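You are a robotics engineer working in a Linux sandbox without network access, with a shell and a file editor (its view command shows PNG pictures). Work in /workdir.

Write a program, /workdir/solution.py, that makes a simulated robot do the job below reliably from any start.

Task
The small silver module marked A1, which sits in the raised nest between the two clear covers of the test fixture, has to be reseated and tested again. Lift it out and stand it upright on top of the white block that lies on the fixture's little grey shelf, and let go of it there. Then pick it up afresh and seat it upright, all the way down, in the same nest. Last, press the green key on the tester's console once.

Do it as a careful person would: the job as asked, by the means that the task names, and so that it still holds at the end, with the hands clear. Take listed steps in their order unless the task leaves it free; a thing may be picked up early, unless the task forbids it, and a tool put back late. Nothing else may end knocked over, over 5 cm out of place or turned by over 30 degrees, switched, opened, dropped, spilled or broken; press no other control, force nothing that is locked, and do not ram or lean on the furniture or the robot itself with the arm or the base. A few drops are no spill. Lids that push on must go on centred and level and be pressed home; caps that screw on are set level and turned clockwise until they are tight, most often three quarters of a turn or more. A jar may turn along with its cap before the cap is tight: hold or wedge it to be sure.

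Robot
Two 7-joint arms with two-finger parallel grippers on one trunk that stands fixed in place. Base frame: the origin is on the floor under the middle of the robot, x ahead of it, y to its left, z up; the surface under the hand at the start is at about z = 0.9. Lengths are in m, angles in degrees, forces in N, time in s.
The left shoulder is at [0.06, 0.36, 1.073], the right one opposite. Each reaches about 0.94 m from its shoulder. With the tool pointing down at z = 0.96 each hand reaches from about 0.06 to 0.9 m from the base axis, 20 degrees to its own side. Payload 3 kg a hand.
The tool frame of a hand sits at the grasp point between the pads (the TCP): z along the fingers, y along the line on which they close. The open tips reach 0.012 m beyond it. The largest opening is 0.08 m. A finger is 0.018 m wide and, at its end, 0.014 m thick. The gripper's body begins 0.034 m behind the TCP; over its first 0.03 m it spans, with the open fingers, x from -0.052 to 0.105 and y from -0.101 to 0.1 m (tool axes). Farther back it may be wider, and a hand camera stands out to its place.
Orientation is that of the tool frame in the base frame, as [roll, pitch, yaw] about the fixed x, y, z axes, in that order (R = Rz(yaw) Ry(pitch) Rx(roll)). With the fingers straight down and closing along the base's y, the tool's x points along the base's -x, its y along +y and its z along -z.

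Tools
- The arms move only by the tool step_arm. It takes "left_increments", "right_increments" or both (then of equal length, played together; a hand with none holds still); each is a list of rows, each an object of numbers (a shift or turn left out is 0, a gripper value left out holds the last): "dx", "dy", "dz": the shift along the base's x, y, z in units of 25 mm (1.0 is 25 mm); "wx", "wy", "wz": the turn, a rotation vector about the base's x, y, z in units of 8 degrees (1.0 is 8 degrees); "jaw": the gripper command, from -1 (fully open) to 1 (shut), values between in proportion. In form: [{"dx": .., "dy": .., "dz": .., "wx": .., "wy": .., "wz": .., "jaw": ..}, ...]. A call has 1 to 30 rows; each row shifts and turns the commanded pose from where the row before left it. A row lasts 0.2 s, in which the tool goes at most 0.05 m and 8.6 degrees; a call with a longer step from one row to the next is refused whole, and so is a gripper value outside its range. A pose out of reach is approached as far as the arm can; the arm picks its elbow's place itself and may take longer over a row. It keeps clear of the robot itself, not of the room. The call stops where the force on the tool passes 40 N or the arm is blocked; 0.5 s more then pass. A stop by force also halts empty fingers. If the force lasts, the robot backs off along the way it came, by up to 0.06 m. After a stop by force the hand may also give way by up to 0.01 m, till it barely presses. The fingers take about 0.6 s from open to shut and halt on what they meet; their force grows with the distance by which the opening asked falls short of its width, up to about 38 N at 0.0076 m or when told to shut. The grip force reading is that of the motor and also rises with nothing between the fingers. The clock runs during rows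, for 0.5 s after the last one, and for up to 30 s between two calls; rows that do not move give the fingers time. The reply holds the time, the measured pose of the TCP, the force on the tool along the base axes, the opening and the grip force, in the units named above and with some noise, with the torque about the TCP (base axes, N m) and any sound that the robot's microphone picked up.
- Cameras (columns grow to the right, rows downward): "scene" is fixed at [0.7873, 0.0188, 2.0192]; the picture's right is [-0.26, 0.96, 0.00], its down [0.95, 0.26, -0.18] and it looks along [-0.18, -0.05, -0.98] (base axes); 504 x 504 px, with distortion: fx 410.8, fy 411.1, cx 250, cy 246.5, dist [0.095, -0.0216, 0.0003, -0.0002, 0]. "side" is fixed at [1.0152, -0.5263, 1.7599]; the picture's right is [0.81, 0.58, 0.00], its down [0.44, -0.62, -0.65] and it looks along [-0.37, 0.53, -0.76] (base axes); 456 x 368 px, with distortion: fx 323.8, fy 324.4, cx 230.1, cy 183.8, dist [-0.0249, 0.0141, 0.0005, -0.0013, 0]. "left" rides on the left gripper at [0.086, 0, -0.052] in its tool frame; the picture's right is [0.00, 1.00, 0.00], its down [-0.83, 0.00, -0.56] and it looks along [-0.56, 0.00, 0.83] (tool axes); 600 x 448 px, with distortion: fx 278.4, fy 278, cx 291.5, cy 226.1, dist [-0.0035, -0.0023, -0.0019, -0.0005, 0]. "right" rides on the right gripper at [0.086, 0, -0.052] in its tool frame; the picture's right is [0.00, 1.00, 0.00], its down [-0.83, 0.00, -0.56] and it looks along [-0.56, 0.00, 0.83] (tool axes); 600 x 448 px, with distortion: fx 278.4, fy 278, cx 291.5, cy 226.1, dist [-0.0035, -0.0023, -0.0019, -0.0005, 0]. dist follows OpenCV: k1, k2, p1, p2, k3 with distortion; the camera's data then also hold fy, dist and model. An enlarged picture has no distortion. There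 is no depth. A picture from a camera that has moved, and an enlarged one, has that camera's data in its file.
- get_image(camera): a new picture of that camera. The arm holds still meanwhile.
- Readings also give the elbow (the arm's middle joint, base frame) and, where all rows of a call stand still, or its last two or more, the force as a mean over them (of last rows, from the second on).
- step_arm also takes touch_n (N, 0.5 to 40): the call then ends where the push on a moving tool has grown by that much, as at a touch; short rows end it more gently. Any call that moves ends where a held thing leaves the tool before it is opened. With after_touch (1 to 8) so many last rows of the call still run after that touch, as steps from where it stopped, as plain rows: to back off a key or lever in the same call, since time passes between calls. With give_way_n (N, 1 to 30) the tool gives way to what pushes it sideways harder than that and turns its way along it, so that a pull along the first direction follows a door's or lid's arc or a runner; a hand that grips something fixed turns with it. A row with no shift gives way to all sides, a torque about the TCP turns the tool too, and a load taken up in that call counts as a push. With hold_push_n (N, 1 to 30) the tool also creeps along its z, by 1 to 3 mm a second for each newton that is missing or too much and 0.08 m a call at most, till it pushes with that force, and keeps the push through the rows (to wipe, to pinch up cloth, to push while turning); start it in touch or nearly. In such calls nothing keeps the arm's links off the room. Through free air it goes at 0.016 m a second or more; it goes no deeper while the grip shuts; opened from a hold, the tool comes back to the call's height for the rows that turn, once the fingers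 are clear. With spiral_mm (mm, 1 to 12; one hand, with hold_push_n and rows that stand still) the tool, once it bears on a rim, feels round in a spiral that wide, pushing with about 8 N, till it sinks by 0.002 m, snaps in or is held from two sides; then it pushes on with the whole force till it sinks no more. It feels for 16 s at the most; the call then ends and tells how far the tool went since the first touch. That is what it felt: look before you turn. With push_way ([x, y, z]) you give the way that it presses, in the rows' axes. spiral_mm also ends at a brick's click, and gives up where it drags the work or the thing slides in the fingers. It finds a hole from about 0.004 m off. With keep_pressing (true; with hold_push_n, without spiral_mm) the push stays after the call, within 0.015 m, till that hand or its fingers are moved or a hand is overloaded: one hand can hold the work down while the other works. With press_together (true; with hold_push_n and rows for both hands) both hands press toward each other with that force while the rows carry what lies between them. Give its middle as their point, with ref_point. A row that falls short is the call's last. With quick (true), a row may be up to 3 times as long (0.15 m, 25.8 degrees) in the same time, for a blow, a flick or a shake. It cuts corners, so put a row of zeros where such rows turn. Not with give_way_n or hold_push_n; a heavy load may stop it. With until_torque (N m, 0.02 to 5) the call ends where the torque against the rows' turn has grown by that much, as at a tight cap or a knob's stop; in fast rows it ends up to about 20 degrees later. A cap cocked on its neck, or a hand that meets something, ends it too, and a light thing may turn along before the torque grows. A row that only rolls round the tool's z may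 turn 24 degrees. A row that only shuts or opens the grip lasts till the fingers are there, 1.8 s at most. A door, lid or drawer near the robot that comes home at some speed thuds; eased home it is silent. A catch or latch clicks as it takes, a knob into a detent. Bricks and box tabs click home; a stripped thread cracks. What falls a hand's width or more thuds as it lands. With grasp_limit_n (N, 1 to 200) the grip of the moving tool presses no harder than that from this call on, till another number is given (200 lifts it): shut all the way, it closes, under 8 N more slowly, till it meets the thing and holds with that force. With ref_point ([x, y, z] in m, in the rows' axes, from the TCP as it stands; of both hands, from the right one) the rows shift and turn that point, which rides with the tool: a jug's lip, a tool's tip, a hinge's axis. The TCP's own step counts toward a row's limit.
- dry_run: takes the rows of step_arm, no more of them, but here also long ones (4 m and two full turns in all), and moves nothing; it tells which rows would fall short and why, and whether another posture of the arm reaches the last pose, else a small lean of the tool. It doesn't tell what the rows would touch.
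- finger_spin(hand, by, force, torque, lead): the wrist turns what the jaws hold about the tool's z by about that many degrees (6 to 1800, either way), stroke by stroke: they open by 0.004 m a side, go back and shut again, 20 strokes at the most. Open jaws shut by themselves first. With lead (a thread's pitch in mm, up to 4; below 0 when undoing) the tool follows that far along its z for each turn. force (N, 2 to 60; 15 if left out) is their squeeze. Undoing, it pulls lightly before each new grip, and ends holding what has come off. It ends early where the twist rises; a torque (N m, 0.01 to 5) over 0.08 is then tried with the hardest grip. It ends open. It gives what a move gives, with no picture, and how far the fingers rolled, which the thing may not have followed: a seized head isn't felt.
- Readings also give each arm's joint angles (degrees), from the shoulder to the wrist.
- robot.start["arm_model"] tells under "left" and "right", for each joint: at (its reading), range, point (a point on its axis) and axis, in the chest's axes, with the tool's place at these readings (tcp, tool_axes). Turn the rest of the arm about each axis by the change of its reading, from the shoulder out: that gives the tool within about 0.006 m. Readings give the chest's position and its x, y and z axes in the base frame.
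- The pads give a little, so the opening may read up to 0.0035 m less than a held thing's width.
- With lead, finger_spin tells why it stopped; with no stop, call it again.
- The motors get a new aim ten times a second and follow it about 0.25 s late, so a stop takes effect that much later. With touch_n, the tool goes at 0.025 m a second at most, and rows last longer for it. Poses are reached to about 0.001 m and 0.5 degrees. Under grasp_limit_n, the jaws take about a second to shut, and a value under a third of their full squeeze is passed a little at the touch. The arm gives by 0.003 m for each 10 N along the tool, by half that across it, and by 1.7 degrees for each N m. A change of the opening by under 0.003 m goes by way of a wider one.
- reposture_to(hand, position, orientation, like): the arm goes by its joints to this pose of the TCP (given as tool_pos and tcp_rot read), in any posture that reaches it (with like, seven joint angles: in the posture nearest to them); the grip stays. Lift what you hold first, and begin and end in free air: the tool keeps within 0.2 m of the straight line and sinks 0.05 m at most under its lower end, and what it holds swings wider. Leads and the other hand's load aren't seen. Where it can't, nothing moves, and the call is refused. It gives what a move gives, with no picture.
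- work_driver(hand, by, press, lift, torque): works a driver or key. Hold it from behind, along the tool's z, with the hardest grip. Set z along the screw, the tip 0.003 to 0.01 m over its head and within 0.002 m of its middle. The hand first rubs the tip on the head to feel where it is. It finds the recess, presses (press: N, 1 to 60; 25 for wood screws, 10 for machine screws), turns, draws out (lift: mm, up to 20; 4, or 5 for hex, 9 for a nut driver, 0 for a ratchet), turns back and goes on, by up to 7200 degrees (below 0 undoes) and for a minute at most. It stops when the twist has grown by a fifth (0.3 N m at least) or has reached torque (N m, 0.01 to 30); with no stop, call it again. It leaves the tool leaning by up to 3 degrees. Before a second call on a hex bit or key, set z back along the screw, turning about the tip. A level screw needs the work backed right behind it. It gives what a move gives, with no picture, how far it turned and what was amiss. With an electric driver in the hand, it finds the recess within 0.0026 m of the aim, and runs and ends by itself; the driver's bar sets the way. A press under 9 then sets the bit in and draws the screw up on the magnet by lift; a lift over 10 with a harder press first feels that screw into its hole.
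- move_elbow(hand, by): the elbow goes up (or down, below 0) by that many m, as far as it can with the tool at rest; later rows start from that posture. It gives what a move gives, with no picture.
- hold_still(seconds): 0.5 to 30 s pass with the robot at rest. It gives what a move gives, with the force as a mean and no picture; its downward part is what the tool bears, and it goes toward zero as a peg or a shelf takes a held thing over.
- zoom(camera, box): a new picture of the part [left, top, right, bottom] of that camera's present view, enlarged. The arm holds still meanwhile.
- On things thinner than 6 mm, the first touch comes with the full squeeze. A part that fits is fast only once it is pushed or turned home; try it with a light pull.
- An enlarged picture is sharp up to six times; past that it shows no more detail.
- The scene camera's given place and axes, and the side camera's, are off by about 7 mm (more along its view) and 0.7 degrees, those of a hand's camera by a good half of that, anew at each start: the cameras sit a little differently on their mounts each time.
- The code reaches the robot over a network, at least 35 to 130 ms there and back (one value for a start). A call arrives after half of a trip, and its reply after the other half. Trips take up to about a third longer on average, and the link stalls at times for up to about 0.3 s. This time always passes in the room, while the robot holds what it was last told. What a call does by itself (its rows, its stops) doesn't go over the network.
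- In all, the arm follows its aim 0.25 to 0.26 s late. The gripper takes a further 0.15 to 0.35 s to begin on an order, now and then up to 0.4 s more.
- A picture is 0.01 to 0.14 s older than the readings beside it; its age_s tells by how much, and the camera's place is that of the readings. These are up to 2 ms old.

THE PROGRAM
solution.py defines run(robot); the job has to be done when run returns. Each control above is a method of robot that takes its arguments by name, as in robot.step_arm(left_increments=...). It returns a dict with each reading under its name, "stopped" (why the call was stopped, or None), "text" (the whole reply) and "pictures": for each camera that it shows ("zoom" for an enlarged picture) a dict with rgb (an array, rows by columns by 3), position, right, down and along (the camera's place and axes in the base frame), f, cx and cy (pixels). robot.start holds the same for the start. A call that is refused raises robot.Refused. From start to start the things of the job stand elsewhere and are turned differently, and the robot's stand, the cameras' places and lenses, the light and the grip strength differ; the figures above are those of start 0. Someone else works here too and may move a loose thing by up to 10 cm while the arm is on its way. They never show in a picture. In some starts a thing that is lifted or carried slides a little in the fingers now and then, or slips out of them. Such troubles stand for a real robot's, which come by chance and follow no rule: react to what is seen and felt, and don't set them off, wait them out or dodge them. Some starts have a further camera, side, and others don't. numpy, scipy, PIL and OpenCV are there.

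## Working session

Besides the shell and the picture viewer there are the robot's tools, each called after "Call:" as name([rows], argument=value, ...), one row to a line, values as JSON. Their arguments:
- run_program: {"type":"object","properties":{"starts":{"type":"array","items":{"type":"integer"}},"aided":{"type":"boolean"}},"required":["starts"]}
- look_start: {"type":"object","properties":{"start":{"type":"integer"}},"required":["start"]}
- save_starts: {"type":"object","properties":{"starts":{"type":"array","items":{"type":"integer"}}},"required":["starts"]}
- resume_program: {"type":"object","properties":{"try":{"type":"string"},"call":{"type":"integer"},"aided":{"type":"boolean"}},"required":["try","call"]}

Start 0 reads:
t: 0.0
left_tool_pos: [0.4453, 0.1929, 1.3056]
left_tcp_rot: [-180.0, 0.0, 180.0]
left_force: [-0.3, -0.3, 0.2]
left_torque: [-0.01, 0.01, -0.01]
left_opening: 0.0798
left_grasp_force: 0.0
left_joint angles: [13.1, -22.5, 7.8, 107.2, 3.0, 95.1, 20.6]
left_elbow: [0.0117, 0.3581, 1.3958]
right_tool_pos: [0.4485, -0.1848, 1.2995]
right_tcp_rot: [-180.0, 0.0, 180.0]
right_force: [-0.7, -0.2, -0.2]
right_torque: [0.0, 0.0, 0.01]
right_opening: 0.0801
right_grasp_force: 0.1
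right_joint angles: [13.7, -21.8, 8.0, 107.5, 3.0, 94.1, 21.4]
right_elbow: [0.0168, -0.3589, 1.3954]
chest position: [0.0001, -0.0001, 1.073]
chest axes: [[1.0, 0.0004, 0.0], [-0.0004, 1.0, 0.0], [0.0, 0.0, 1.0]]
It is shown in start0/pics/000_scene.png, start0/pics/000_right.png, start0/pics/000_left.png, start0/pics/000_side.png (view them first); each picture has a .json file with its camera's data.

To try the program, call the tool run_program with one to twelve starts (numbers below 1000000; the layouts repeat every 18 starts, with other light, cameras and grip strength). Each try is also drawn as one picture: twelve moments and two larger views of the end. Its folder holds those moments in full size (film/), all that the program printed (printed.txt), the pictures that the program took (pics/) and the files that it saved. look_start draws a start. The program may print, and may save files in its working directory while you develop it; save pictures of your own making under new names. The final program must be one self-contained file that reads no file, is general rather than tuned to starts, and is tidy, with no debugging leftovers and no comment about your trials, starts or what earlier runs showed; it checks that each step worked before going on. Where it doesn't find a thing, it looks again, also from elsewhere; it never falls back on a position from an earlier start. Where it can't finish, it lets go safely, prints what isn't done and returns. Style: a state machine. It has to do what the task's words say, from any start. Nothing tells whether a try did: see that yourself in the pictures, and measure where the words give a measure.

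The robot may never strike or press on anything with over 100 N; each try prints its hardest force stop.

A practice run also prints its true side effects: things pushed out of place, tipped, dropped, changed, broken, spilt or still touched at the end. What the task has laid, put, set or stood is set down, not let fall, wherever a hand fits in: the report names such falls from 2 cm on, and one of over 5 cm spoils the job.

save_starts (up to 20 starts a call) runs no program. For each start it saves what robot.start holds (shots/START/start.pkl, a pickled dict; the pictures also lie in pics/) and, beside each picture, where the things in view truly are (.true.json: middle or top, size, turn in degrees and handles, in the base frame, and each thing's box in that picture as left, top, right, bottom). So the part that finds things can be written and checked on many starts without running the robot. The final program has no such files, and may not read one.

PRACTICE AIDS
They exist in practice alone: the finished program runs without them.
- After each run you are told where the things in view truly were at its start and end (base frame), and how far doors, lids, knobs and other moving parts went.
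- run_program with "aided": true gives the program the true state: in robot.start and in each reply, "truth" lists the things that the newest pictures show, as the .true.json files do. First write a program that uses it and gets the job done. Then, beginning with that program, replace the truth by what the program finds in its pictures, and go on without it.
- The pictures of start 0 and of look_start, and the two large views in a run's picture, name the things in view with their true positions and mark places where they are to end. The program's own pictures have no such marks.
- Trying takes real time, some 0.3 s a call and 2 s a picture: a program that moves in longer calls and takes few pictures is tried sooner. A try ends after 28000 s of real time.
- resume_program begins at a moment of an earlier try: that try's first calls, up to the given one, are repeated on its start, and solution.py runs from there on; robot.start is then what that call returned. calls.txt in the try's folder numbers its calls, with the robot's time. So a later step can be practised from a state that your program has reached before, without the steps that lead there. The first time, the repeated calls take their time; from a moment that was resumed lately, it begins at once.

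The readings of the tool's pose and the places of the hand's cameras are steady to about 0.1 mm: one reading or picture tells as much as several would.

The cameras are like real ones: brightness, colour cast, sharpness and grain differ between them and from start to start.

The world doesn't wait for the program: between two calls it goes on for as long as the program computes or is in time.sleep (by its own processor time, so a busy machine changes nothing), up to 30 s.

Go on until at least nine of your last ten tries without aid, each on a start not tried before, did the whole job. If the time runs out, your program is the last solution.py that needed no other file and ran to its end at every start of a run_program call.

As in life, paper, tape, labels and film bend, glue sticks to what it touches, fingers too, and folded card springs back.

```bash
cd /workdir; ls -laR . | head -50; for f in start0/pics/*.json; do echo $f; cat $f; echo; done; nproc; python3 -c "import cv2, scipy, numpy; print(cv2.__version__, scipy.__version__, numpy.__version__)"; pip list 2>/dev/null
```

```text
.:
total 16
drwxr-xr-x  4 agent agent 4096 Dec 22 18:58 .
drwxr-xr-x 22 root  root  4096 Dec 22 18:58 ..
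drwxr-xr-x  2 agent agent 4096 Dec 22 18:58 pics
drwxr-xr-x  3 agent agent 4096 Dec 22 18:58 start0

./pics:
total 8
drwxr-xr-x 2 agent agent 4096 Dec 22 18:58 .
drwxr-xr-x 4 agent agent 4096 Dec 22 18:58 ..

./start0:
total 12
drwxr-xr-x 3 agent agent 4096 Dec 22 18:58 .
drwxr-xr-x 4 agent agent 4096 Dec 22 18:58 ..
drwxr-xr-x 2 agent agent 4096 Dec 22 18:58 pics

./start0/pics:
total 1200
drwxr-xr-x 2 agent agent   4096 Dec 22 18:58 .
drwxr-xr-x 3 agent agent   4096 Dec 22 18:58 ..
-rw-r--r-- 1 agent agent    276 Jan  1  1970 000_left.json
-rw-r--r-- 1 agent agent 303375 Jan  1  1970 000_left.png
-rw-r--r-- 1 agent agent    279 Jan  1  1970 000_right.json
-rw-r--r-- 1 agent agent 311059 Jan  1  1970 000_right.png
-rw-r--r-- 1 agent agent    276 Jan  1  1970 000_scene.json
-rw-r--r-- 1 agent agent 338306 Jan  1  1970 000_scene.png
-rw-r--r-- 1 agent agent    274 Jan  1  1970 000_side.json
-rw-r--r-- 1 agent agent 244040 Jan  1  1970 000_side.png
start0/pics/000_left.json
{"position": [0.3594, 0.1936, 1.3574], "right": [0.0001, 1.0, -0.0004], "down": [0.8264, 0.0002, 0.563], "along": [0.5631, -0.0005, -0.8264], "f": 278.4, "cx": 291.5, "cy": 226.1, "fy": 278.0, "dist": [-0.0035, -0.0023, -0.0019, -0.0005, 0], "model": "radial", "age_s": 0.042}
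start0/pics/000_right.json
{"position": [0.3623, -0.1848, 1.3519], "right": [-0.0001, 1.0, -0.0003], "down": [0.8266, 0.0002, 0.5627], "along": [0.5627, -0.0002, -0.8266], "f": 278.4, "cx": 291.5, "cy": 226.1, "fy": 278.0, "dist": [-0.0035, -0.0023, -0.0019, -0.0005, 0], "model": "radial", "age_s": 0.034}
start0/pics/000_scene.json
{"position": [0.7873, 0.0188, 2.0192], "right": [-0.2637, 0.9646, 0.0], "down": [0.9485, 0.2593, -0.1818], "along": [-0.1754, -0.0479, -0.9833], "f": 410.8, "cx": 250.0, "cy": 246.5, "fy": 411.1, "dist": [0.095, -0.0216, 0.0003, -0.0002, 0], "model": "radial", "age_s": 0.066}
start0/pics/000_side.json
{"position": [1.0152, -0.5263, 1.7599], "right": [0.8146, 0.58, 0.0], "down": [0.4433, -0.6225, -0.645], "along": [-0.3741, 0.5254, -0.7642], "f": 323.8, "cx": 230.1, "cy": 183.8, "fy": 324.4, "dist": [-0.0249, 0.0141, 0.0005, -0.0013, 0], "model": "radial", "age_s": 0.079}
2
4.12.0 1.16.1 2.3.5
```

View /workdir/start0/pics/000_scene.png

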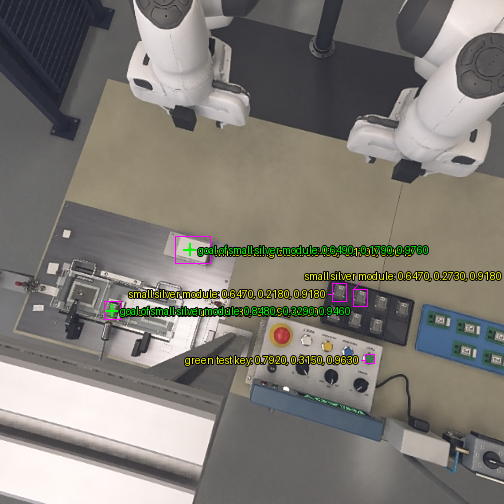

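View /workdir/start0/pics/000_right.png

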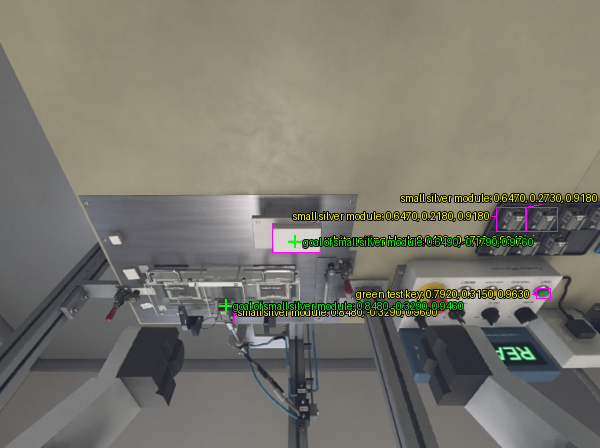

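View /workdir/start0/pics/000_left.png

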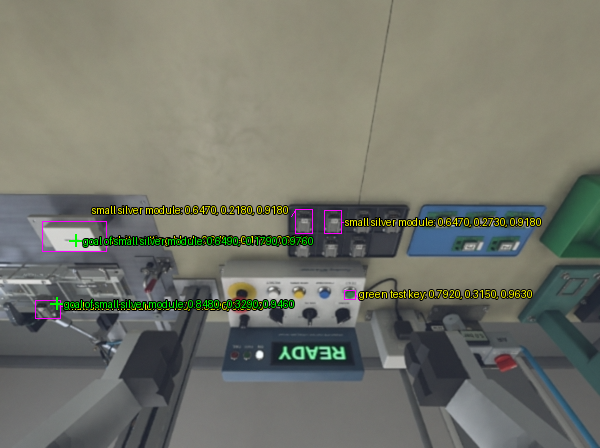

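View /workdir/start0/pics/000_side.png

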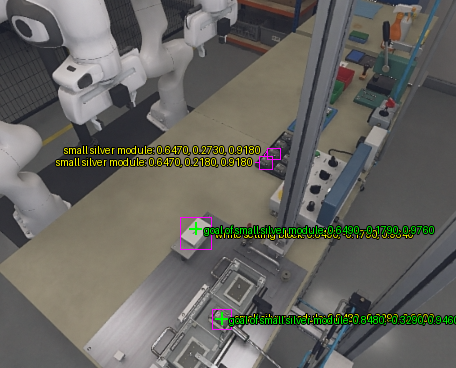

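Call:
save_starts(starts=[0,1,2,3,4,5,6,7,8,9,10,11,12,13,14,15,16,17])

```text
shots/0: start.pkl, pics/000_scene.true.json, pics/000_right.true.json, pics/000_left.true.json, pics/000_side.true.json
shots/1: start.pkl, pics/000_scene.true.json, pics/000_right.true.json, pics/000_left.true.json, pics/000_side.true.json
shots/2: start.pkl, pics/000_scene.true.json, pics/000_right.true.json, pics/000_left.true.json, pics/000_side.true.json
shots/3: start.pkl, pics/000_scene.true.json, pics/000_right.true.json, pics/000_left.true.json, pics/000_side.true.json
shots/4: start.pkl, pics/000_scene.true.json, pics/000_right.true.json, pics/000_left.true.json, pics/000_side.true.json
shots/5: start.pkl, pics/000_scene.true.json, pics/000_right.true.json, pics/000_left.true.json, pics/000_side.true.json
shots/6: start.pkl, pics/000_scene.true.json, pics/000_right.true.json, pics/000_left.true.json, pics/000_side.true.json
shots/7: start.pkl, pics/000_scene.true.json, pics/000_right.true.json, pics/000_left.true.json, pics/000_side.true.json
shots/8: start.pkl, pics/000_scene.true.json, pics/000_right.true.json, pics/000_left.true.json, pics/000_side.true.json
shots/9: start.pkl, pics/000_scene.true.json, pics/000_right.true.json, pics/000_left.true.json, pics/000_side.true.json
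shots/10: start.pkl, pics/000_scene.true.json, pics/000_right.true.json, pics/000_left.true.json, pics/000_side.true.json
shots/11: start.pkl, pics/000_scene.true.json, pics/000_right.true.json, pics/000_left.true.json, pics/000_side.true.json
shots/12: start.pkl, pics/000_scene.true.json, pics/000_right.true.json, pics/000_left.true.json, pics/000_side.true.json
shots/13: start.pkl, pics/000_scene.true.json, pics/000_right.true.json, pics/000_left.true.json, pics/000_side.true.json
shots/14: start.pkl, pics/000_scene.true.json, pics/000_right.true.json, pics/000_left.true.json, pics/000_side.true.json
shots/15: start.pkl, pics/000_scene.true.json, pics/000_right.true.json, pics/000_left.true.json, pics/000_side.true.json
shots/16: start.pkl, pics/000_scene.true.json, pics/000_right.true.json, pics/000_left.true.json, pics/000_side.true.json
shots/17: start.pkl, pics/000_scene.true.json, pics/000_right.true.json, pics/000_left.true.json, pics/000_side.true.json
```

```bash
cd /workdir; ls shots/0 shots/0/pics; cat shots/0/pics/000_scene.true.json; echo; cat shots/0/pics/000_right.true.json; python3 -c "
import pickle
d=pickle.load(open('shots/0/start.pkl','rb'))
for k,v in d.items():
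    if k=='pictures':
        for c,p in v.items(): print(c,{a:(b if a!='rgb' else b.shape) for a,b in p.items()})
    else: print(k,repr(v))
"
```

```text
shots/0:
pics
start.pkl

shots/0/pics:
000_left.json
000_left.png
000_left.true.json
000_right.json
000_right.png
000_right.true.json
000_scene.json
000_scene.png
000_scene.true.json
000_side.json
000_side.png
000_side.true.json
{"time_s": 0.0, "things": [{"name": "small silver module", "centre": [0.848, -0.329, 0.96], "size": [0.032, 0.04, 0.028], "yaw": 90.0, "tilt": 0, "foot_top_z": [0.946, 0.974], "box": [104, 301, 121, 319]}, {"name": "white setting block", "centre": [0.649, -0.179, 0.964], "size": [0.079, 0.05, 0.018], "yaw": 90.0, "tilt": 0, "foot_top_z": [0.955, 0.973], "box": [175, 236, 210, 263]}, {"name": "green test key", "centre": [0.792, 0.315, 0.963], "handles": [[0.792, 0.315, 0.968]], "moves": "slides", "axis": [0.0, 0.0, -1.0], "now": -0.0, "shut_open": [0.0, 0.004], "box": [365, 354, 374, 363]}, {"name": "small silver module", "centre": [0.647, 0.218, 0.918], "size": [0.032, 0.04, 0.028], "yaw": 87.0, "tilt": 0, "foot_top_z": [0.904, 0.931], "box": [332, 283, 346, 301]}, {"name": "small silver module", "centre": [0.647, 0.273, 0.918], "size": [0.032, 0.04, 0.028], "yaw": 89.0, "tilt": 0, "foot_top_z": [0.904, 0.931], "box": [353, 289, 367, 306]}]}
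{"time_s": 0.0, "things": [{"name": "small silver module", "centre": [0.848, -0.329, 0.96], "size": [0.032, 0.04, 0.028], "yaw": 90.0, "tilt": 0, "foot_top_z": [0.946, 0.974], "box": [217, 303, 234, 321]}, {"name": "white setting block", "centre": [0.649, -0.179, 0.964], "size": [0.079, 0.05, 0.018], "yaw": 90.0, "tilt": 0, "foot_top_z": [0.955, 0.973], "box": [272, 223, 321, 252]}, {"name": "green test key", "centre": [0.792, 0.315, 0.963], "handles": [[0.792, 0.315, 0.968]], "moves": "slides", "axis": [0.0, 0.0, -1.0], "now": -0.0, "shut_open": [0.0, 0.004], "box": [536, 288, 550, 298]}, {"name": "small silver module", "centre": [0.647, 0.218, 0.918], "size": [0.032, 0.04, 0.028], "yaw": 87.0, "tilt": 0, "foot_top_z": [0.904, 0.931], "box": [496, 207, 526, 231]}, {"name": "small silver module", "centre": [0.647, 0.273, 0.918], "size": [0.032, 0.04, 0.028], "yaw": 89.0, "tilt": 0, "foot_top_z": [0.904, 0.931], "box": [525, 207, 557, 231]}]}stopped None
text 't: 0.0\nleft_tool_pos: [0.4453, 0.1929, 1.3056]\nleft_tcp_rot: [-180.0, 0.0, 180.0]\nleft_force: [-0.3, -0.3, 0.2]\nleft_torque: [-0.01, 0.01, -0.01]\nleft_opening: 0.0798\nleft_grasp_force: 0.0\nleft_joint angles: [13.1, -22.5, 7.8, 107.2, 3.0, 95.1, 20.6]\nleft_elbow: [0.0117, 0.3581, 1.3958]\nright_tool_pos: [0.4485, -0.1848, 1.2995]\nright_tcp_rot: [-180.0, 0.0, 180.0]\nright_force: [-0.7, -0.2, -0.2]\nright_torque: [0.0, 0.0, 0.01]\nright_opening: 0.0801\nright_grasp_force: 0.1\nright_joint angles: [13.7, -21.8, 8.0, 107.5, 3.0, 94.1, 21.4]\nright_elbow: [0.0168, -0.3589, 1.3954]\nchest position: [0.0001, -0.0001, 1.073]\nchest axes: [[1.0, 0.0004, 0.0], [-0.0004, 1.0, 0.0], [0.0, 0.0, 1.0]]'
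t 0.0
left_tool_pos [0.4453, 0.1929, 1.3056]
left_tcp_rot [-180.0, 0.0, 180.0]
left_force [-0.3, -0.3, 0.2]
left_torque [-0.01, 0.01, -0.01]
left_opening 0.0798
left_grasp_force 0.0
left_joint angles [13.1, -22.5, 7.8, 107.2, 3.0, 95.1, 20.6]
left_elbow [0.0117, 0.3581, 1.3958]
right_tool_pos [0.4485, -0.1848, 1.2995]
right_tcp_rot [-180.0, 0.0, 180.0]
right_force [-0.7, -0.2, -0.2]
right_torque [0.0, 0.0, 0.01]
right_opening 0.0801
right_grasp_force 0.1
right_joint angles [13.7, -21.8, 8.0, 107.5, 3.0, 94.1, 21.4]
right_elbow [0.0168, -0.3589, 1.3954]
chest position [0.0001, -0.0001, 1.073]
chest axes [[1.0, 0.0004, 0.0], [-0.0004, 1.0, 0.0], [0.0, 0.0, 1.0]]
scene {'position': array([0.7873, 0.0188, 2.0192]), 'right': array([-0.2637,  0.9646,  0.    ]), 'down': array([ 0.9485,  0.2593, -0.1818]), 'along': array([-0.1754, -0.0479, -0.9833]), 'f': 410.8, 'cx': 250.0, 'cy': 246.5, 'fy': 411.1, 'dist': array([ 0.095 , -0.0216,  0.0003, -0.0002,  0.    ]), 'model': 'radial', 'age_s': 0.066, 'rgb': (504, 504, 3)}
right {'position': array([ 0.3623, -0.1848,  1.3519]), 'right': array([-1.e-04,  1.e+00, -3.e-04]), 'down': array([8.266e-01, 2.000e-04, 5.627e-01]), 'along': array([ 5.627e-01, -2.000e-04, -8.266e-01]), 'f': 278.4, 'cx': 291.5, 'cy': 226.1, 'fy': 278.0, 'dist': array([-0.0035, -0.0023, -0.0019, -0.0005,  0.    ]), 'model': 'radial', 'age_s': 0.034, 'rgb': (448, 600, 3)}
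left {'position': array([0.3594, 0.1936, 1.3574]), 'right': array([ 1.e-04,  1.e+00, -4.e-04]), 'down': array([8.264e-01, 2.000e-04, 5.630e-01]), 'along': array([ 5.631e-01, -5.000e-04, -8.264e-01]), 'f': 278.4, 'cx': 291.5, 'cy': 226.1, 'fy': 278.0, 'dist': array([-0.0035, -0.0023, -0.0019, -0.0005,  0.    ]), 'model': 'radial', 'age_s': 0.042, 'rgb': (448, 600, 3)}
side {'position': array([ 1.0152, -0.5263,  1.7599]), 'right': array([0.8146, 0.58  , 0.    ]), 'down': array([ 0.4433, -0.6225, -0.645 ]), 'along': array([-0.3741,  0.5254, -0.7642]), 'f': 323.8, 'cx': 230.1, 'cy': 183.8, 'fy': 324.4, 'dist': array([-0.0249,  0.0141,  0.0005, -0.0013,  0.    ]), 'model': 'radial', 'age_s': 0.079, 'rgb': (368, 456, 3)}
arm_model {'left': {'at': [13.12, -22.5, 7.79, 107.21, 2.99, 95.09, 20.61], 'range': [[-164.0, 164.0], [-99.0, 99.0], [-164.0, 164.0], [6.0, 174.0], [-164.0, 164.0], [-33.0, 179.0], [-209.0, 119.0]], 'point': [[0.06, 0.36, 0.0], [0.06, 0.36, 0.0], [-0.0577, 0.3874, 0.292], [0.0133, 0.3594, 0.3232], [0.363, 0.2235, 0.4394], [0.363, 0.2235, 0.4394], [0.4454, 0.1925, 0.3324]], 'axis': [[0.0, 0.0, -1.0], [0.2269, 0.9739, 0.0], [0.3726, -0.0868, -0.9239], [0.3468, 0.9365, 0.0519], [-0.9325, 0.3502, -0.0888], [0.3516, 0.9362, 0.0], [0.0, 0.0, 1.0]], 'slides': [False, False, False, False, False, False, False], 'tcp': [0.4453, 0.1925, 0.2324], 'tool_axes': [[-1.0, -0.0004, 0.0], [-0.0004, 1.0, 0.0], [0.0, 0.0, -1.0]]}, 'right': {'at': [13.69, -21.79, 8.05, 107.48, 2.99, 94.11, 21.36], 'range': [[-164.0, 164.0], [-99.0, 99.0], [-164.0, 164.0], [6.0, 174.0], [-164.0, 164.0], [-33.0, 179.0], [-209.0, 119.0]], 'point': [[0.06, -0.36, 0.0], [0.06, -0.36, 0.0], [-0.0539, -0.3878, 0.2934], [0.017, -0.3586, 0.3237], [0.3666, -0.2171, 0.4334], [0.3666, -0.2171, 0.4334], [0.4485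, -0.185, 0.3264]], 'axis': [[0.0, 0.0, 1.0], [-0.2366, 0.9716, 0.0], [-0.3606, -0.0878, 0.9286], [-0.3606, 0.9313, -0.052], [0.9288, 0.3636, 0.0715], [-0.3646, 0.9312, 0.0], [-0.0002, 0.0, -1.0]], 'slides': [False, False, False, False, False, False, False], 'tcp': [0.4485, -0.185, 0.2264], 'tool_axes': [[-1.0, -0.0004, 0.0002], [-0.0004, 1.0, 0.0], [-0.0002, 0.0, -1.0]]}}
```

```bash
cd /workdir; python3 -c "
import pickle,json,glob
for s in range(18):
    d=pickle.load(open(f'shots/{s}/start.pkl','rb'))
    th={}
    for f in glob.glob(f'shots/{s}/pics/*.true.json'):
        for t in json.load(open(f))['things']:
            th[(t['name'],tuple(t['centre']))]=t
    print(s,list(d['pictures']),d['left_tool_pos'],d['right_tool_pos'],d['chest position'],d['pictures']['scene']['position'], d['pictures']['left']['rgb'].shape, d['pictures']['left']['f'])
    for k,t in sorted(th.items()): print('    ',k,t.get('yaw'),t.get('size'),t.get('foot_top_z'))
"
python3 -c "
from PIL import Image
import pickle
ims=[Image.fromarray(pickle.load(open(f'/workdir/shots/{s}/start.pkl','rb'))['pictures']['scene']['rgb']).resize((504,504)) for s in range(18)]
for k in range(2):
    M=Image.new('RGB',(504*3,504*3))
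    for i in range(9): M.paste(ims[k*9+i],((i%3)*504,(i//3)*504))
    M.save(f'/workdir/pics/m_scene{k}.png')
"
```

```text
0 ['scene', 'right', 'left', 'side'] [0.4453, 0.1929, 1.3056] [0.4485, -0.1848, 1.2995] [0.0001, -0.0001, 1.073] [0.7873 0.0188 2.0192] (448, 600, 3) 278.4
     ('green test key', (0.792, 0.315, 0.963)) None None None
     ('small silver module', (0.647, 0.218, 0.918)) 87.0 [0.032, 0.04, 0.028] [0.904, 0.931]
     ('small silver module', (0.647, 0.273, 0.918)) 89.0 [0.032, 0.04, 0.028] [0.904, 0.931]
     ('small silver module', (0.848, -0.329, 0.96)) 90.0 [0.032, 0.04, 0.028] [0.946, 0.974]
     ('white setting block', (0.649, -0.179, 0.964)) 90.0 [0.079, 0.05, 0.018] [0.955, 0.973]
1 ['scene', 'right', 'left', 'side'] [0.5961, 0.3394, 1.2742] [0.5831, -0.2591, 1.2837] [-0.0002, 0.0, 1.073] [ 0.7568 -0.269   1.9915] (448, 600, 3) 278.4
     ('black module tray', (0.635, 0.279, 0.906)) 90.0 [0.226, 0.124, 0.012] [0.9, 0.912]
     ('blue program key', (0.792, 0.263, 0.963)) None None None
     ('green circuit board', (0.606, 0.46, 0.91)) 93.0 [0.056, 0.038, 0.011] [0.904, 0.915]
     ('green test key', (0.792, 0.315, 0.963)) None None None
     ('main switch', (0.858, 0.308, 0.965)) None None None
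     ('small silver module', (0.605, 0.197, 0.918)) 87.0 [0.032, 0.04, 0.028] [0.904, 0.931]
     ('small silver module', (0.605, 0.252, 0.918)) 89.0 [0.032, 0.04, 0.028] [0.904, 0.931]
     ('small silver module', (0.605, 0.307, 0.918)) 91.0 [0.032, 0.04, 0.028] [0.904, 0.931]
     ('small silver module', (0.605, 0.362, 0.918)) 93.0 [0.032, 0.04, 0.028] [0.904, 0.931]
     ('small silver module', (0.665, 0.197, 0.918)) 88.0 [0.032, 0.04, 0.028] [0.904, 0.931]
     ('small silver module', (0.665, 0.252, 0.918)) 90.0 [0.032, 0.04, 0.028] [0.904, 0.931]
     ('small silver module', (0.665, 0.307, 0.918)) 92.0 [0.032, 0.04, 0.028] [0.904, 0.931]
     ('small silver module', (0.848, -0.329, 0.96)) 90.0 [0.032, 0.04, 0.028] [0.946, 0.974]
     ('white reset key', (0.792, 0.159, 0.963)) None None None
     ('white setting block', (0.649, -0.179, 0.964)) 90.0 [0.079, 0.05, 0.018] [0.955, 0.973]
     ('yellow insulation key', (0.792, 0.211, 0.963)) None None None
2 ['scene', 'right', 'left', 'side'] [0.5546, 0.2903, 1.2319] [0.4678, -0.1285, 1.3267] [0.0001, -0.0001, 1.0731] [0.9152 0.1669 1.9675] (448, 600, 3) 278.4
     ('black module tray', (0.635, 0.332, 0.906)) 90.0 [0.226, 0.124, 0.012] [0.9, 0.912]
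     ('blue program key', (0.792, 0.263, 0.963)) None None None
     ('green circuit board', (0.606, 0.513, 0.91)) 93.0 [0.056, 0.038, 0.011] [0.904, 0.915]
     ('green test key', (0.792, 0.315, 0.963)) None None None
     ('red emergency stop', (0.797, 0.094, 0.986)) None None None
     ('small silver module', (0.605, 0.249, 0.918)) 87.0 [0.032, 0.04, 0.028] [0.904, 0.931]
     ('small silver module', (0.605, 0.304, 0.918)) 89.0 [0.032, 0.04, 0.028] [0.904, 0.931]
     ('small silver module', (0.605, 0.359, 0.918)) 91.0 [0.032, 0.04, 0.028] [0.904, 0.931]
     ('small silver module', (0.605, 0.415, 0.918)) 93.0 [0.032, 0.04, 0.028] [0.904, 0.931]
     ('small silver module', (0.665, 0.249, 0.918)) 88.0 [0.032, 0.04, 0.028] [0.904, 0.931]
     ('small silver module', (0.665, 0.305, 0.918)) 90.0 [0.032, 0.04, 0.028] [0.904, 0.931]
     ('small silver module', (0.665, 0.36, 0.918)) 92.0 [0.032, 0.04, 0.028] [0.904, 0.931]
     ('small silver module', (0.848, -0.329, 0.96)) 90.0 [0.032, 0.04, 0.028] [0.946, 0.974]
     ('white reset key', (0.792, 0.159, 0.963)) None None None
     ('white setting block', (0.649, -0.18, 0.964)) 90.0 [0.079, 0.05, 0.018] [0.955, 0.973]
     ('yellow insulation key', (0.792, 0.211, 0.963)) None None None
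3 ['scene', 'right', 'left', 'side'] [0.4851, 0.2892, 1.2787] [0.6347, -0.2807, 1.2807] [0.0001, -0.0001, 1.073] [ 0.9651 -0.0371  1.9684] (448, 600, 3) 278.4
     ('black module tray', (0.678, 0.3, 0.906)) 90.0 [0.226, 0.124, 0.012] [0.9, 0.912]
     ('green earth wire', (0.882, -0.366, 0.958)) None None None
     ('green test key', (0.792, 0.315, 0.963)) None None None
     ('insulation test cover', (0.835, -0.227, 0.932)) None None None
     ('programming cover', (0.837, -0.432, 0.933)) None None None
     ('right clamp bar', (0.765, -0.104, 0.917)) None None None
     ('right clamp lever', (0.765, -0.08, 0.957)) None None None
     ('small silver module', (0.648, 0.217, 0.918)) 87.0 [0.032, 0.04, 0.028] [0.904, 0.931]
     ('small silver module', (0.648, 0.272, 0.918)) 89.0 [0.032, 0.04, 0.028] [0.904, 0.931]
     ('small silver module', (0.648, 0.327, 0.918)) 91.0 [0.032, 0.04, 0.028] [0.904, 0.931]
     ('small silver module', (0.648, 0.382, 0.918)) 93.0 [0.032, 0.04, 0.028] [0.904, 0.931]
     ('small silver module', (0.708, 0.217, 0.918)) 88.0 [0.032, 0.04, 0.028] [0.904, 0.931]
     ('small silver module', (0.708, 0.272, 0.918)) 90.0 [0.032, 0.04, 0.028] [0.904, 0.931]
     ('small silver module', (0.708, 0.327, 0.918)) 92.0 [0.032, 0.04, 0.028] [0.904, 0.931]
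     ('small silver module', (0.848, -0.329, 0.96)) 90.0 [0.032, 0.04, 0.028] [0.946, 0.974]
     ('white setting block', (0.649, -0.18, 0.964)) 90.0 [0.079, 0.05, 0.018] [0.955, 0.973]
4 ['scene', 'right', 'left', 'side'] [0.5186, 0.2033, 1.2687] [0.6183, -0.2149, 1.2836] [-0.0, 0.0, 1.073] [0.7794 0.0989 2.0138] (448, 600, 3) 278.4
     ('black module tray', (0.635, 0.325, 0.906)) 90.0 [0.226, 0.124, 0.012] [0.9, 0.912]
     ('green test key', (0.792, 0.315, 0.963)) None None None
     ('insulation test cover', (0.835, -0.226, 0.932)) None None None
     ('red emergency stop', (0.797, 0.094, 0.986)) None None None
     ('right clamp bar', (0.765, -0.104, 0.917)) None None None
     ('right clamp lever', (0.765, -0.08, 0.957)) None None None
     ('small silver module', (0.605, 0.243, 0.918)) 87.0 [0.032, 0.04, 0.028] [0.904, 0.931]
     ('small silver module', (0.605, 0.298, 0.918)) 89.0 [0.032, 0.04, 0.028] [0.904, 0.931]
     ('small silver module', (0.605, 0.353, 0.918)) 91.0 [0.032, 0.04, 0.028] [0.904, 0.931]
     ('small silver module', (0.665, 0.243, 0.918)) 88.0 [0.032, 0.04, 0.028] [0.904, 0.931]
     ('small silver module', (0.665, 0.298, 0.918)) 90.0 [0.032, 0.04, 0.028] [0.904, 0.931]
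     ('small silver module', (0.665, 0.353, 0.918)) 92.0 [0.032, 0.04, 0.028] [0.904, 0.931]
     ('small silver module', (0.848, -0.329, 0.96)) 90.0 [0.032, 0.04, 0.028] [0.946, 0.974]
     ('white reset key', (0.792, 0.159, 0.963)) None None None
     ('white setting block', (0.649, -0.179, 0.964)) 90.0 [0.079, 0.05, 0.018] [0.955, 0.973]
     ('yellow insulation key', (0.792, 0.211, 0.963)) None None None
5 ['scene', 'right', 'left', 'side'] [0.5177, 0.2747, 1.3174] [0.5704, -0.1921, 1.2507] [-0.0001, -0.0, 1.073] [0.7753 0.2125 1.9987] (448, 600, 3) 278.4
     ('green test key', (0.842, 0.315, 0.963)) None None None
     ('insulation test cover', (0.885, -0.226, 0.932)) None None None
     ('right clamp bar', (0.815, -0.104, 0.917)) None None None
     ('right clamp lever', (0.815, -0.08, 0.957)) None None None
     ('small silver module', (0.681, 0.218, 0.918)) 87.0 [0.032, 0.04, 0.028] [0.904, 0.931]
     ('small silver module', (0.681, 0.273, 0.918)) 89.0 [0.032, 0.04, 0.028] [0.904, 0.931]
     ('small silver module', (0.681, 0.328, 0.918)) 91.0 [0.032, 0.04, 0.028] [0.904, 0.931]
     ('small silver module', (0.681, 0.383, 0.918)) 93.0 [0.032, 0.04, 0.028] [0.904, 0.931]
     ('small silver module', (0.898, -0.329, 0.96)) 90.0 [0.032, 0.04, 0.028] [0.946, 0.974]
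     ('white setting block', (0.698, -0.171, 0.964)) 3.0 [0.079, 0.05, 0.018] [0.955, 0.973]
6 ['scene', 'right', 'left', 'side'] [0.5035, 0.2347, 1.2557] [0.553, -0.1647, 1.3172] [-0.0, -0.0001, 1.0731] [0.5651 0.1958 2.0054] (448, 600, 3) 278.4
     ('black module tray', (0.635, 0.326, 0.906)) 90.0 [0.226, 0.124, 0.012] [0.9, 0.912]
     ('blue program key', (0.792, 0.263, 0.963)) None None None
     ('green test key', (0.792, 0.315, 0.963)) None None None
     ('red emergency stop', (0.797, 0.094, 0.986)) None None None
     ('right clamp lever', (0.765, -0.08, 0.957)) None None None
     ('small silver module', (0.605, 0.244, 0.918)) 87.0 [0.032, 0.04, 0.028] [0.904, 0.931]
     ('small silver module', (0.605, 0.299, 0.918)) 89.0 [0.032, 0.04, 0.028] [0.904, 0.931]
     ('small silver module', (0.605, 0.354, 0.918)) 91.0 [0.032, 0.04, 0.028] [0.904, 0.931]
     ('small silver module', (0.605, 0.409, 0.918)) 93.0 [0.032, 0.04, 0.028] [0.904, 0.931]
     ('small silver module', (0.665, 0.244, 0.918)) 88.0 [0.032, 0.04, 0.028] [0.904, 0.931]
     ('small silver module', (0.665, 0.299, 0.918)) 90.0 [0.032, 0.04, 0.028] [0.904, 0.931]
     ('small silver module', (0.665, 0.354, 0.918)) 92.0 [0.032, 0.04, 0.028] [0.904, 0.931]
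     ('small silver module', (0.848, -0.329, 0.96)) 90.0 [0.032, 0.04, 0.028] [0.946, 0.974]
     ('white reset key', (0.792, 0.159, 0.963)) None None None
     ('white setting block', (0.649, -0.179, 0.964)) 90.0 [0.079, 0.05, 0.018] [0.955, 0.973]
     ('yellow insulation key', (0.792, 0.211, 0.963)) None None None
7 ['scene', 'right', 'left', 'side'] [0.5756, 0.3295, 1.253] [0.5894, -0.2732, 1.2462] [-0.0, -0.0, 1.0729] [0.5492 0.0328 2.0322] (448, 600, 3) 278.4
     ('black module tray', (0.635, 0.271, 0.906)) 90.0 [0.226, 0.124, 0.012] [0.9, 0.912]
     ('blue program key', (0.792, 0.263, 0.963)) None None None
     ('green circuit board', (0.606, 0.452, 0.91)) 93.0 [0.056, 0.038, 0.011] [0.904, 0.915]
     ('green circuit board', (0.606, 0.526, 0.91)) 94.0 [0.056, 0.038, 0.011] [0.904, 0.915]
     ('green test key', (0.792, 0.315, 0.963)) None None None
     ('right clamp lever', (0.765, -0.08, 0.957)) None None None
     ('small silver module', (0.605, 0.188, 0.918)) 87.0 [0.032, 0.04, 0.028] [0.904, 0.931]
     ('small silver module', (0.605, 0.243, 0.918)) 89.0 [0.032, 0.04, 0.028] [0.904, 0.931]
     ('small silver module', (0.605, 0.298, 0.918)) 91.0 [0.032, 0.04, 0.028] [0.904, 0.931]
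     ('small silver module', (0.605, 0.353, 0.918)) 93.0 [0.032, 0.04, 0.028] [0.904, 0.931]
     ('small silver module', (0.665, 0.188, 0.918)) 88.0 [0.032, 0.04, 0.028] [0.904, 0.931]
     ('small silver module', (0.665, 0.243, 0.918)) 90.0 [0.032, 0.04, 0.028] [0.904, 0.931]
     ('small silver module', (0.665, 0.298, 0.918)) 92.0 [0.032, 0.04, 0.028] [0.904, 0.931]
     ('small silver module', (0.848, -0.329, 0.96)) 90.0 [0.032, 0.04, 0.028] [0.946, 0.974]
     ('white setting block', (0.65, -0.193, 0.964)) 77.0 [0.079, 0.05, 0.018] [0.955, 0.973]
     ('yellow insulation key', (0.792, 0.211, 0.963)) None None None
8 ['scene', 'right', 'left', 'side'] [0.5806, 0.2624, 1.3219] [0.5067, -0.2107, 1.2395] [0.0002, -0.0001, 1.0729] [0.5787 0.0461 2.0295] (448, 600, 3) 278.4
     ('black module tray', (0.684, 0.3, 0.906)) 90.0 [0.226, 0.124, 0.012] [0.9, 0.912]
     ('blue program key', (0.792, 0.263, 0.963)) None None None
     ('green test key', (0.792, 0.315, 0.963)) None None None
     ('right clamp bar', (0.765, -0.104, 0.917)) None None None
     ('right clamp lever', (0.765, -0.08, 0.957)) None None None
     ('small silver module', (0.654, 0.217, 0.918)) 87.0 [0.032, 0.04, 0.028] [0.904, 0.931]
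     ('small silver module', (0.654, 0.272, 0.918)) 89.0 [0.032, 0.04, 0.028] [0.904, 0.931]
     ('small silver module', (0.654, 0.327, 0.918)) 91.0 [0.032, 0.04, 0.028] [0.904, 0.931]
     ('small silver module', (0.654, 0.382, 0.918)) 93.0 [0.032, 0.04, 0.028] [0.904, 0.931]
     ('small silver module', (0.714, 0.217, 0.918)) 88.0 [0.032, 0.04, 0.028] [0.904, 0.931]
     ('small silver module', (0.714, 0.272, 0.918)) 90.0 [0.032, 0.04, 0.028] [0.904, 0.931]
     ('small silver module', (0.714, 0.327, 0.918)) 92.0 [0.032, 0.04, 0.028] [0.904, 0.931]
     ('small silver module', (0.848, -0.329, 0.96)) 90.0 [0.032, 0.04, 0.028] [0.946, 0.974]
     ('white reset key', (0.792, 0.159, 0.963)) None None None
     ('white setting block', (0.649, -0.18, 0.964)) 90.0 [0.079, 0.05, 0.018] [0.955, 0.973]
     ('yellow insulation key', (0.792, 0.211, 0.963)) None None None
9 ['scene', 'right', 'left', 'side'] [0.5258, 0.2289, 1.255] [0.6268, -0.2616, 1.2219] [0.0001, 0.0, 1.0733] [0.7529 0.2948 1.9692] (448, 600, 3) 278.4
     ('black module tray', (0.618, 0.3, 0.906)) 90.0 [0.226, 0.124, 0.012] [0.9, 0.912]
     ('green earth wire', (0.882, -0.366, 0.958)) None None None
     ('green test key', (0.792, 0.315, 0.963)) None None None
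     ('insulation test cover', (0.835, -0.226, 0.932)) None None None
     ('right clamp bar', (0.765, -0.104, 0.917)) None None None
     ('right clamp lever', (0.765, -0.08, 0.957)) None None None
     ('small silver module', (0.588, 0.218, 0.918)) 87.0 [0.032, 0.04, 0.028] [0.904, 0.931]
     ('small silver module', (0.588, 0.273, 0.918)) 89.0 [0.032, 0.04, 0.028] [0.904, 0.931]
     ('small silver module', (0.588, 0.328, 0.918)) 91.0 [0.032, 0.04, 0.028] [0.904, 0.931]
     ('small silver module', (0.588, 0.383, 0.918)) 93.0 [0.032, 0.04, 0.028] [0.904, 0.931]
     ('small silver module', (0.648, 0.218, 0.918)) 88.0 [0.032, 0.04, 0.028] [0.904, 0.931]
     ('small silver module', (0.648, 0.273, 0.918)) 90.0 [0.032, 0.04, 0.028] [0.904, 0.931]
     ('small silver module', (0.648, 0.328, 0.918)) 92.0 [0.032, 0.04, 0.028] [0.904, 0.931]
     ('small silver module', (0.848, -0.329, 0.96)) 90.0 [0.032, 0.04, 0.028] [0.946, 0.974]
     ('white setting block', (0.649, -0.179, 0.964)) 90.0 [0.079, 0.05, 0.018] [0.955, 0.973]
     ('yellow insulation key', (0.792, 0.211, 0.963)) None None None
10 ['scene', 'right', 'left', 'side'] [0.4612, 0.2345, 1.3108] [0.4927, -0.1778, 1.2355] [0.0001, -0.0001, 1.073] [ 0.5693 -0.0517  2.03  ] (448, 600, 3) 278.4
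     ('green test key', (0.792, 0.315, 0.963)) None None None
     ('right clamp bar', (0.765, -0.104, 0.917)) None None None
     ('right clamp lever', (0.765, -0.08, 0.957)) None None None
     ('small silver module', (0.642, 0.217, 0.918)) 87.0 [0.032, 0.04, 0.028] [0.904, 0.931]
     ('small silver module', (0.642, 0.272, 0.918)) 89.0 [0.032, 0.04, 0.028] [0.904, 0.931]
     ('small silver module', (0.642, 0.327, 0.918)) 91.0 [0.032, 0.04, 0.028] [0.904, 0.931]
     ('small silver module', (0.848, -0.329, 0.96)) 90.0 [0.032, 0.04, 0.028] [0.946, 0.974]
     ('white setting block', (0.649, -0.18, 0.964)) 90.0 [0.079, 0.05, 0.018] [0.955, 0.973]
11 ['scene', 'right', 'left', 'side'] [0.4904, 0.2544, 1.2751] [0.5226, -0.2176, 1.2464] [0.0, -0.0001, 1.073] [0.488  0.0637 2.0078] (448, 600, 3) 278.4
     ('black module tray', (0.685, 0.271, 0.906)) 90.0 [0.226, 0.124, 0.012] [0.9, 0.912]
     ('green circuit board', (0.656, 0.452, 0.91)) 93.0 [0.056, 0.038, 0.011] [0.904, 0.915]
     ('green test key', (0.842, 0.315, 0.963)) None None None
     ('right clamp lever', (0.815, -0.08, 0.957)) None None None
     ('small silver module', (0.655, 0.189, 0.918)) 87.0 [0.032, 0.04, 0.028] [0.904, 0.931]
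     ('small silver module', (0.655, 0.244, 0.918)) 89.0 [0.032, 0.04, 0.028] [0.904, 0.931]
     ('small silver module', (0.655, 0.299, 0.918)) 91.0 [0.032, 0.04, 0.028] [0.904, 0.931]
     ('small silver module', (0.655, 0.354, 0.918)) 93.0 [0.032, 0.04, 0.028] [0.904, 0.931]
     ('small silver module', (0.715, 0.189, 0.918)) 88.0 [0.032, 0.04, 0.028] [0.904, 0.931]
     ('small silver module', (0.715, 0.244, 0.918)) 90.0 [0.032, 0.04, 0.028] [0.904, 0.931]
     ('small silver module', (0.715, 0.299, 0.918)) 92.0 [0.032, 0.04, 0.028] [0.904, 0.931]
     ('small silver module', (0.898, -0.329, 0.96)) 90.0 [0.032, 0.04, 0.028] [0.946, 0.974]
     ('white setting block', (0.699, -0.179, 0.964)) 90.0 [0.079, 0.05, 0.018] [0.955, 0.973]
12 ['scene', 'right', 'left', 'side'] [0.4996, 0.1768, 1.245] [0.5914, -0.2219, 1.2942] [0.0, 0.0001, 1.073] [ 0.7965 -0.0659  2.0243] (448, 600, 3) 278.4
     ('black module tray', (0.729, 0.3, 0.906)) 90.0 [0.226, 0.124, 0.012] [0.9, 0.912]
     ('green test key', (0.842, 0.315, 0.963)) None None None
     ('red emergency stop', (0.847, 0.094, 0.986)) None None None
     ('right clamp lever', (0.815, -0.08, 0.957)) None None None
     ('small silver module', (0.699, 0.218, 0.918)) 87.0 [0.032, 0.04, 0.028] [0.904, 0.931]
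     ('small silver module', (0.699, 0.273, 0.918)) 89.0 [0.032, 0.04, 0.028] [0.904, 0.931]
     ('small silver module', (0.699, 0.328, 0.918)) 91.0 [0.032, 0.04, 0.028] [0.904, 0.931]
     ('small silver module', (0.699, 0.383, 0.918)) 93.0 [0.032, 0.04, 0.028] [0.904, 0.931]
     ('small silver module', (0.759, 0.218, 0.918)) 88.0 [0.032, 0.04, 0.028] [0.904, 0.931]
     ('small silver module', (0.759, 0.273, 0.918)) 90.0 [0.032, 0.04, 0.028] [0.904, 0.931]
     ('small silver module', (0.759, 0.328, 0.918)) 92.0 [0.032, 0.04, 0.028] [0.904, 0.931]
     ('small silver module', (0.898, -0.329, 0.96)) 90.0 [0.032, 0.04, 0.028] [0.946, 0.974]
     ('white reset key', (0.842, 0.159, 0.963)) None None None
     ('white setting block', (0.699, -0.179, 0.964)) 90.0 [0.079, 0.05, 0.018] [0.955, 0.973]
     ('yellow insulation key', (0.842, 0.211, 0.963)) None None None
13 ['scene', 'right', 'left', 'side'] [0.53, 0.2483, 1.2859] [0.6002, -0.2913, 1.2434] [-0.0001, -0.0, 1.073] [0.6572 0.2367 1.9968] (448, 600, 3) 278.4
     ('black module tray', (0.665, 0.3, 0.906)) 90.0 [0.226, 0.124, 0.012] [0.9, 0.912]
     ('green earth wire', (0.882, -0.366, 0.958)) None None None
     ('green test key', (0.792, 0.315, 0.963)) None None None
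     ('insulation test cover', (0.835, -0.226, 0.932)) None None None
     ('programming cover', (0.837, -0.432, 0.933)) None None None
     ('right clamp bar', (0.765, -0.104, 0.917)) None None None
     ('right clamp lever', (0.765, -0.08, 0.957)) None None None
     ('small silver module', (0.635, 0.218, 0.918)) 87.0 [0.032, 0.04, 0.028] [0.904, 0.931]
     ('small silver module', (0.635, 0.273, 0.918)) 89.0 [0.032, 0.04, 0.028] [0.904, 0.931]
     ('small silver module', (0.635, 0.328, 0.918)) 91.0 [0.032, 0.04, 0.028] [0.904, 0.931]
     ('small silver module', (0.635, 0.383, 0.918)) 93.0 [0.032, 0.04, 0.028] [0.904, 0.931]
     ('small silver module', (0.695, 0.218, 0.918)) 88.0 [0.032, 0.04, 0.028] [0.904, 0.931]
     ('small silver module', (0.695, 0.273, 0.918)) 90.0 [0.032, 0.04, 0.028] [0.904, 0.931]
     ('small silver module', (0.695, 0.328, 0.918)) 92.0 [0.032, 0.04, 0.028] [0.904, 0.931]
     ('small silver module', (0.848, -0.329, 0.96)) 90.0 [0.032, 0.04, 0.028] [0.946, 0.974]
     ('white setting block', (0.649, -0.179, 0.964)) 90.0 [0.079, 0.05, 0.018] [0.955, 0.973]
14 ['scene', 'right', 'left', 'side'] [0.5401, 0.2358, 1.2339] [0.4706, -0.2243, 1.2561] [0.0001, 0.0, 1.0731] [0.7548 0.1631 2.007 ] (448, 600, 3) 278.4
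     ('black module tray', (0.635, 0.277, 0.906)) 90.0 [0.226, 0.124, 0.012] [0.9, 0.912]
     ('blue program key', (0.792, 0.263, 0.963)) None None None
     ('green circuit board', (0.606, 0.458, 0.91)) 93.0 [0.056, 0.038, 0.011] [0.904, 0.915]
     ('green test key', (0.792, 0.315, 0.963)) None None None
     ('red emergency stop', (0.797, 0.094, 0.986)) None None None
     ('small silver module', (0.605, 0.195, 0.918)) 87.0 [0.032, 0.04, 0.028] [0.904, 0.931]
     ('small silver module', (0.605, 0.25, 0.918)) 89.0 [0.032, 0.04, 0.028] [0.904, 0.931]
     ('small silver module', (0.605, 0.305, 0.918)) 91.0 [0.032, 0.04, 0.028] [0.904, 0.931]
     ('small silver module', (0.605, 0.36, 0.918)) 93.0 [0.032, 0.04, 0.028] [0.904, 0.931]
     ('small silver module', (0.665, 0.195, 0.918)) 88.0 [0.032, 0.04, 0.028] [0.904, 0.931]
     ('small silver module', (0.665, 0.25, 0.918)) 90.0 [0.032, 0.04, 0.028] [0.904, 0.931]
     ('small silver module', (0.665, 0.305, 0.918)) 92.0 [0.032, 0.04, 0.028] [0.904, 0.931]
     ('small silver module', (0.848, -0.329, 0.96)) 90.0 [0.032, 0.04, 0.028] [0.946, 0.974]
     ('white reset key', (0.792, 0.159, 0.963)) None None None
     ('white setting block', (0.649, -0.179, 0.964)) 90.0 [0.079, 0.05, 0.018] [0.955, 0.973]
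     ('yellow insulation key', (0.792, 0.211, 0.963)) None None None
15 ['scene', 'right', 'left', 'side'] [0.5301, 0.2019, 1.3231] [0.5004, -0.1377, 1.2272] [-0.0, -0.0001, 1.0731] [0.5941 0.3231 1.9657] (448, 600, 3) 278.4
     ('black module tray', (0.635, 0.28, 0.906)) 90.0 [0.226, 0.124, 0.012] [0.9, 0.912]
     ('green test key', (0.792, 0.315, 0.963)) None None None
     ('red emergency stop', (0.797, 0.094, 0.986)) None None None
     ('right clamp bar', (0.765, -0.104, 0.917)) None None None
     ('right clamp lever', (0.765, -0.08, 0.957)) None None None
     ('small silver module', (0.605, 0.197, 0.918)) 87.0 [0.032, 0.04, 0.028] [0.904, 0.931]
     ('small silver module', (0.605, 0.252, 0.918)) 89.0 [0.032, 0.04, 0.028] [0.904, 0.931]
     ('small silver module', (0.605, 0.307, 0.918)) 91.0 [0.032, 0.04, 0.028] [0.904, 0.931]
     ('small silver module', (0.605, 0.362, 0.918)) 93.0 [0.032, 0.04, 0.028] [0.904, 0.931]
     ('small silver module', (0.665, 0.197, 0.918)) 88.0 [0.032, 0.04, 0.028] [0.904, 0.931]
     ('small silver module', (0.665, 0.252, 0.918)) 90.0 [0.032, 0.04, 0.028] [0.904, 0.931]
     ('small silver module', (0.665, 0.307, 0.918)) 92.0 [0.032, 0.04, 0.028] [0.904, 0.931]
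     ('small silver module', (0.848, -0.329, 0.96)) 90.0 [0.032, 0.04, 0.028] [0.946, 0.974]
     ('white reset key', (0.792, 0.159, 0.963)) None None None
     ('white setting block', (0.649, -0.18, 0.964)) 90.0 [0.079, 0.05, 0.018] [0.955, 0.973]
     ('yellow insulation key', (0.792, 0.211, 0.963)) None None None
16 ['scene', 'right', 'left', 'side'] [0.446, 0.1906, 1.2857] [0.4565, -0.1648, 1.3259] [0.0001, -0.0002, 1.0729] [0.7302 0.2035 2.0055] (448, 600, 3) 278.4
     ('green test key', (0.842, 0.315, 0.963)) None None None
     ('small silver module', (0.687, 0.217, 0.918)) 87.0 [0.032, 0.04, 0.028] [0.904, 0.931]
     ('small silver module', (0.687, 0.272, 0.918)) 89.0 [0.032, 0.04, 0.028] [0.904, 0.931]
     ('small silver module', (0.898, -0.329, 0.96)) 90.0 [0.032, 0.04, 0.028] [0.946, 0.974]
     ('white setting block', (0.699, -0.18, 0.964)) 90.0 [0.079, 0.05, 0.018] [0.955, 0.973]
17 ['scene', 'right', 'left', 'side'] [0.5435, 0.301, 1.2397] [0.529, -0.2159, 1.2823] [-0.0001, -0.0, 1.073] [0.5937 0.1627 2.0228] (448, 600, 3) 278.4
     ('black module tray', (0.685, 0.35, 0.906)) 90.0 [0.226, 0.124, 0.012] [0.9, 0.912]
     ('blue program key', (0.792, 0.313, 0.963)) None None None
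     ('green test key', (0.792, 0.365, 0.963)) None None None
     ('red emergency stop', (0.797, 0.144, 0.986)) None None None
     ('small silver module', (0.655, 0.268, 0.918)) 87.0 [0.032, 0.04, 0.028] [0.904, 0.931]
     ('small silver module', (0.655, 0.323, 0.918)) 89.0 [0.032, 0.04, 0.028] [0.904, 0.931]
     ('small silver module', (0.655, 0.378, 0.918)) 91.0 [0.032, 0.04, 0.028] [0.904, 0.931]
     ('small silver module', (0.655, 0.433, 0.918)) 93.0 [0.032, 0.04, 0.028] [0.904, 0.931]
     ('small silver module', (0.715, 0.268, 0.918)) 88.0 [0.032, 0.04, 0.028] [0.904, 0.931]
     ('small silver module', (0.715, 0.323, 0.918)) 90.0 [0.032, 0.04, 0.028] [0.904, 0.931]
     ('small silver module', (0.715, 0.378, 0.918)) 92.0 [0.032, 0.04, 0.028] [0.904, 0.931]
     ('small silver module', (0.848, -0.279, 0.96)) 90.0 [0.032, 0.04, 0.028] [0.946, 0.974]
     ('test voltage dial', (0.858, 0.286, 0.965)) None None None
     ('white reset key', (0.792, 0.209, 0.963)) None None None
     ('white setting block', (0.645, -0.151, 0.964)) 92.0 [0.079, 0.05, 0.018] [0.955, 0.973]
     ('yellow insulation key', (0.792, 0.261, 0.963)) None None None
```

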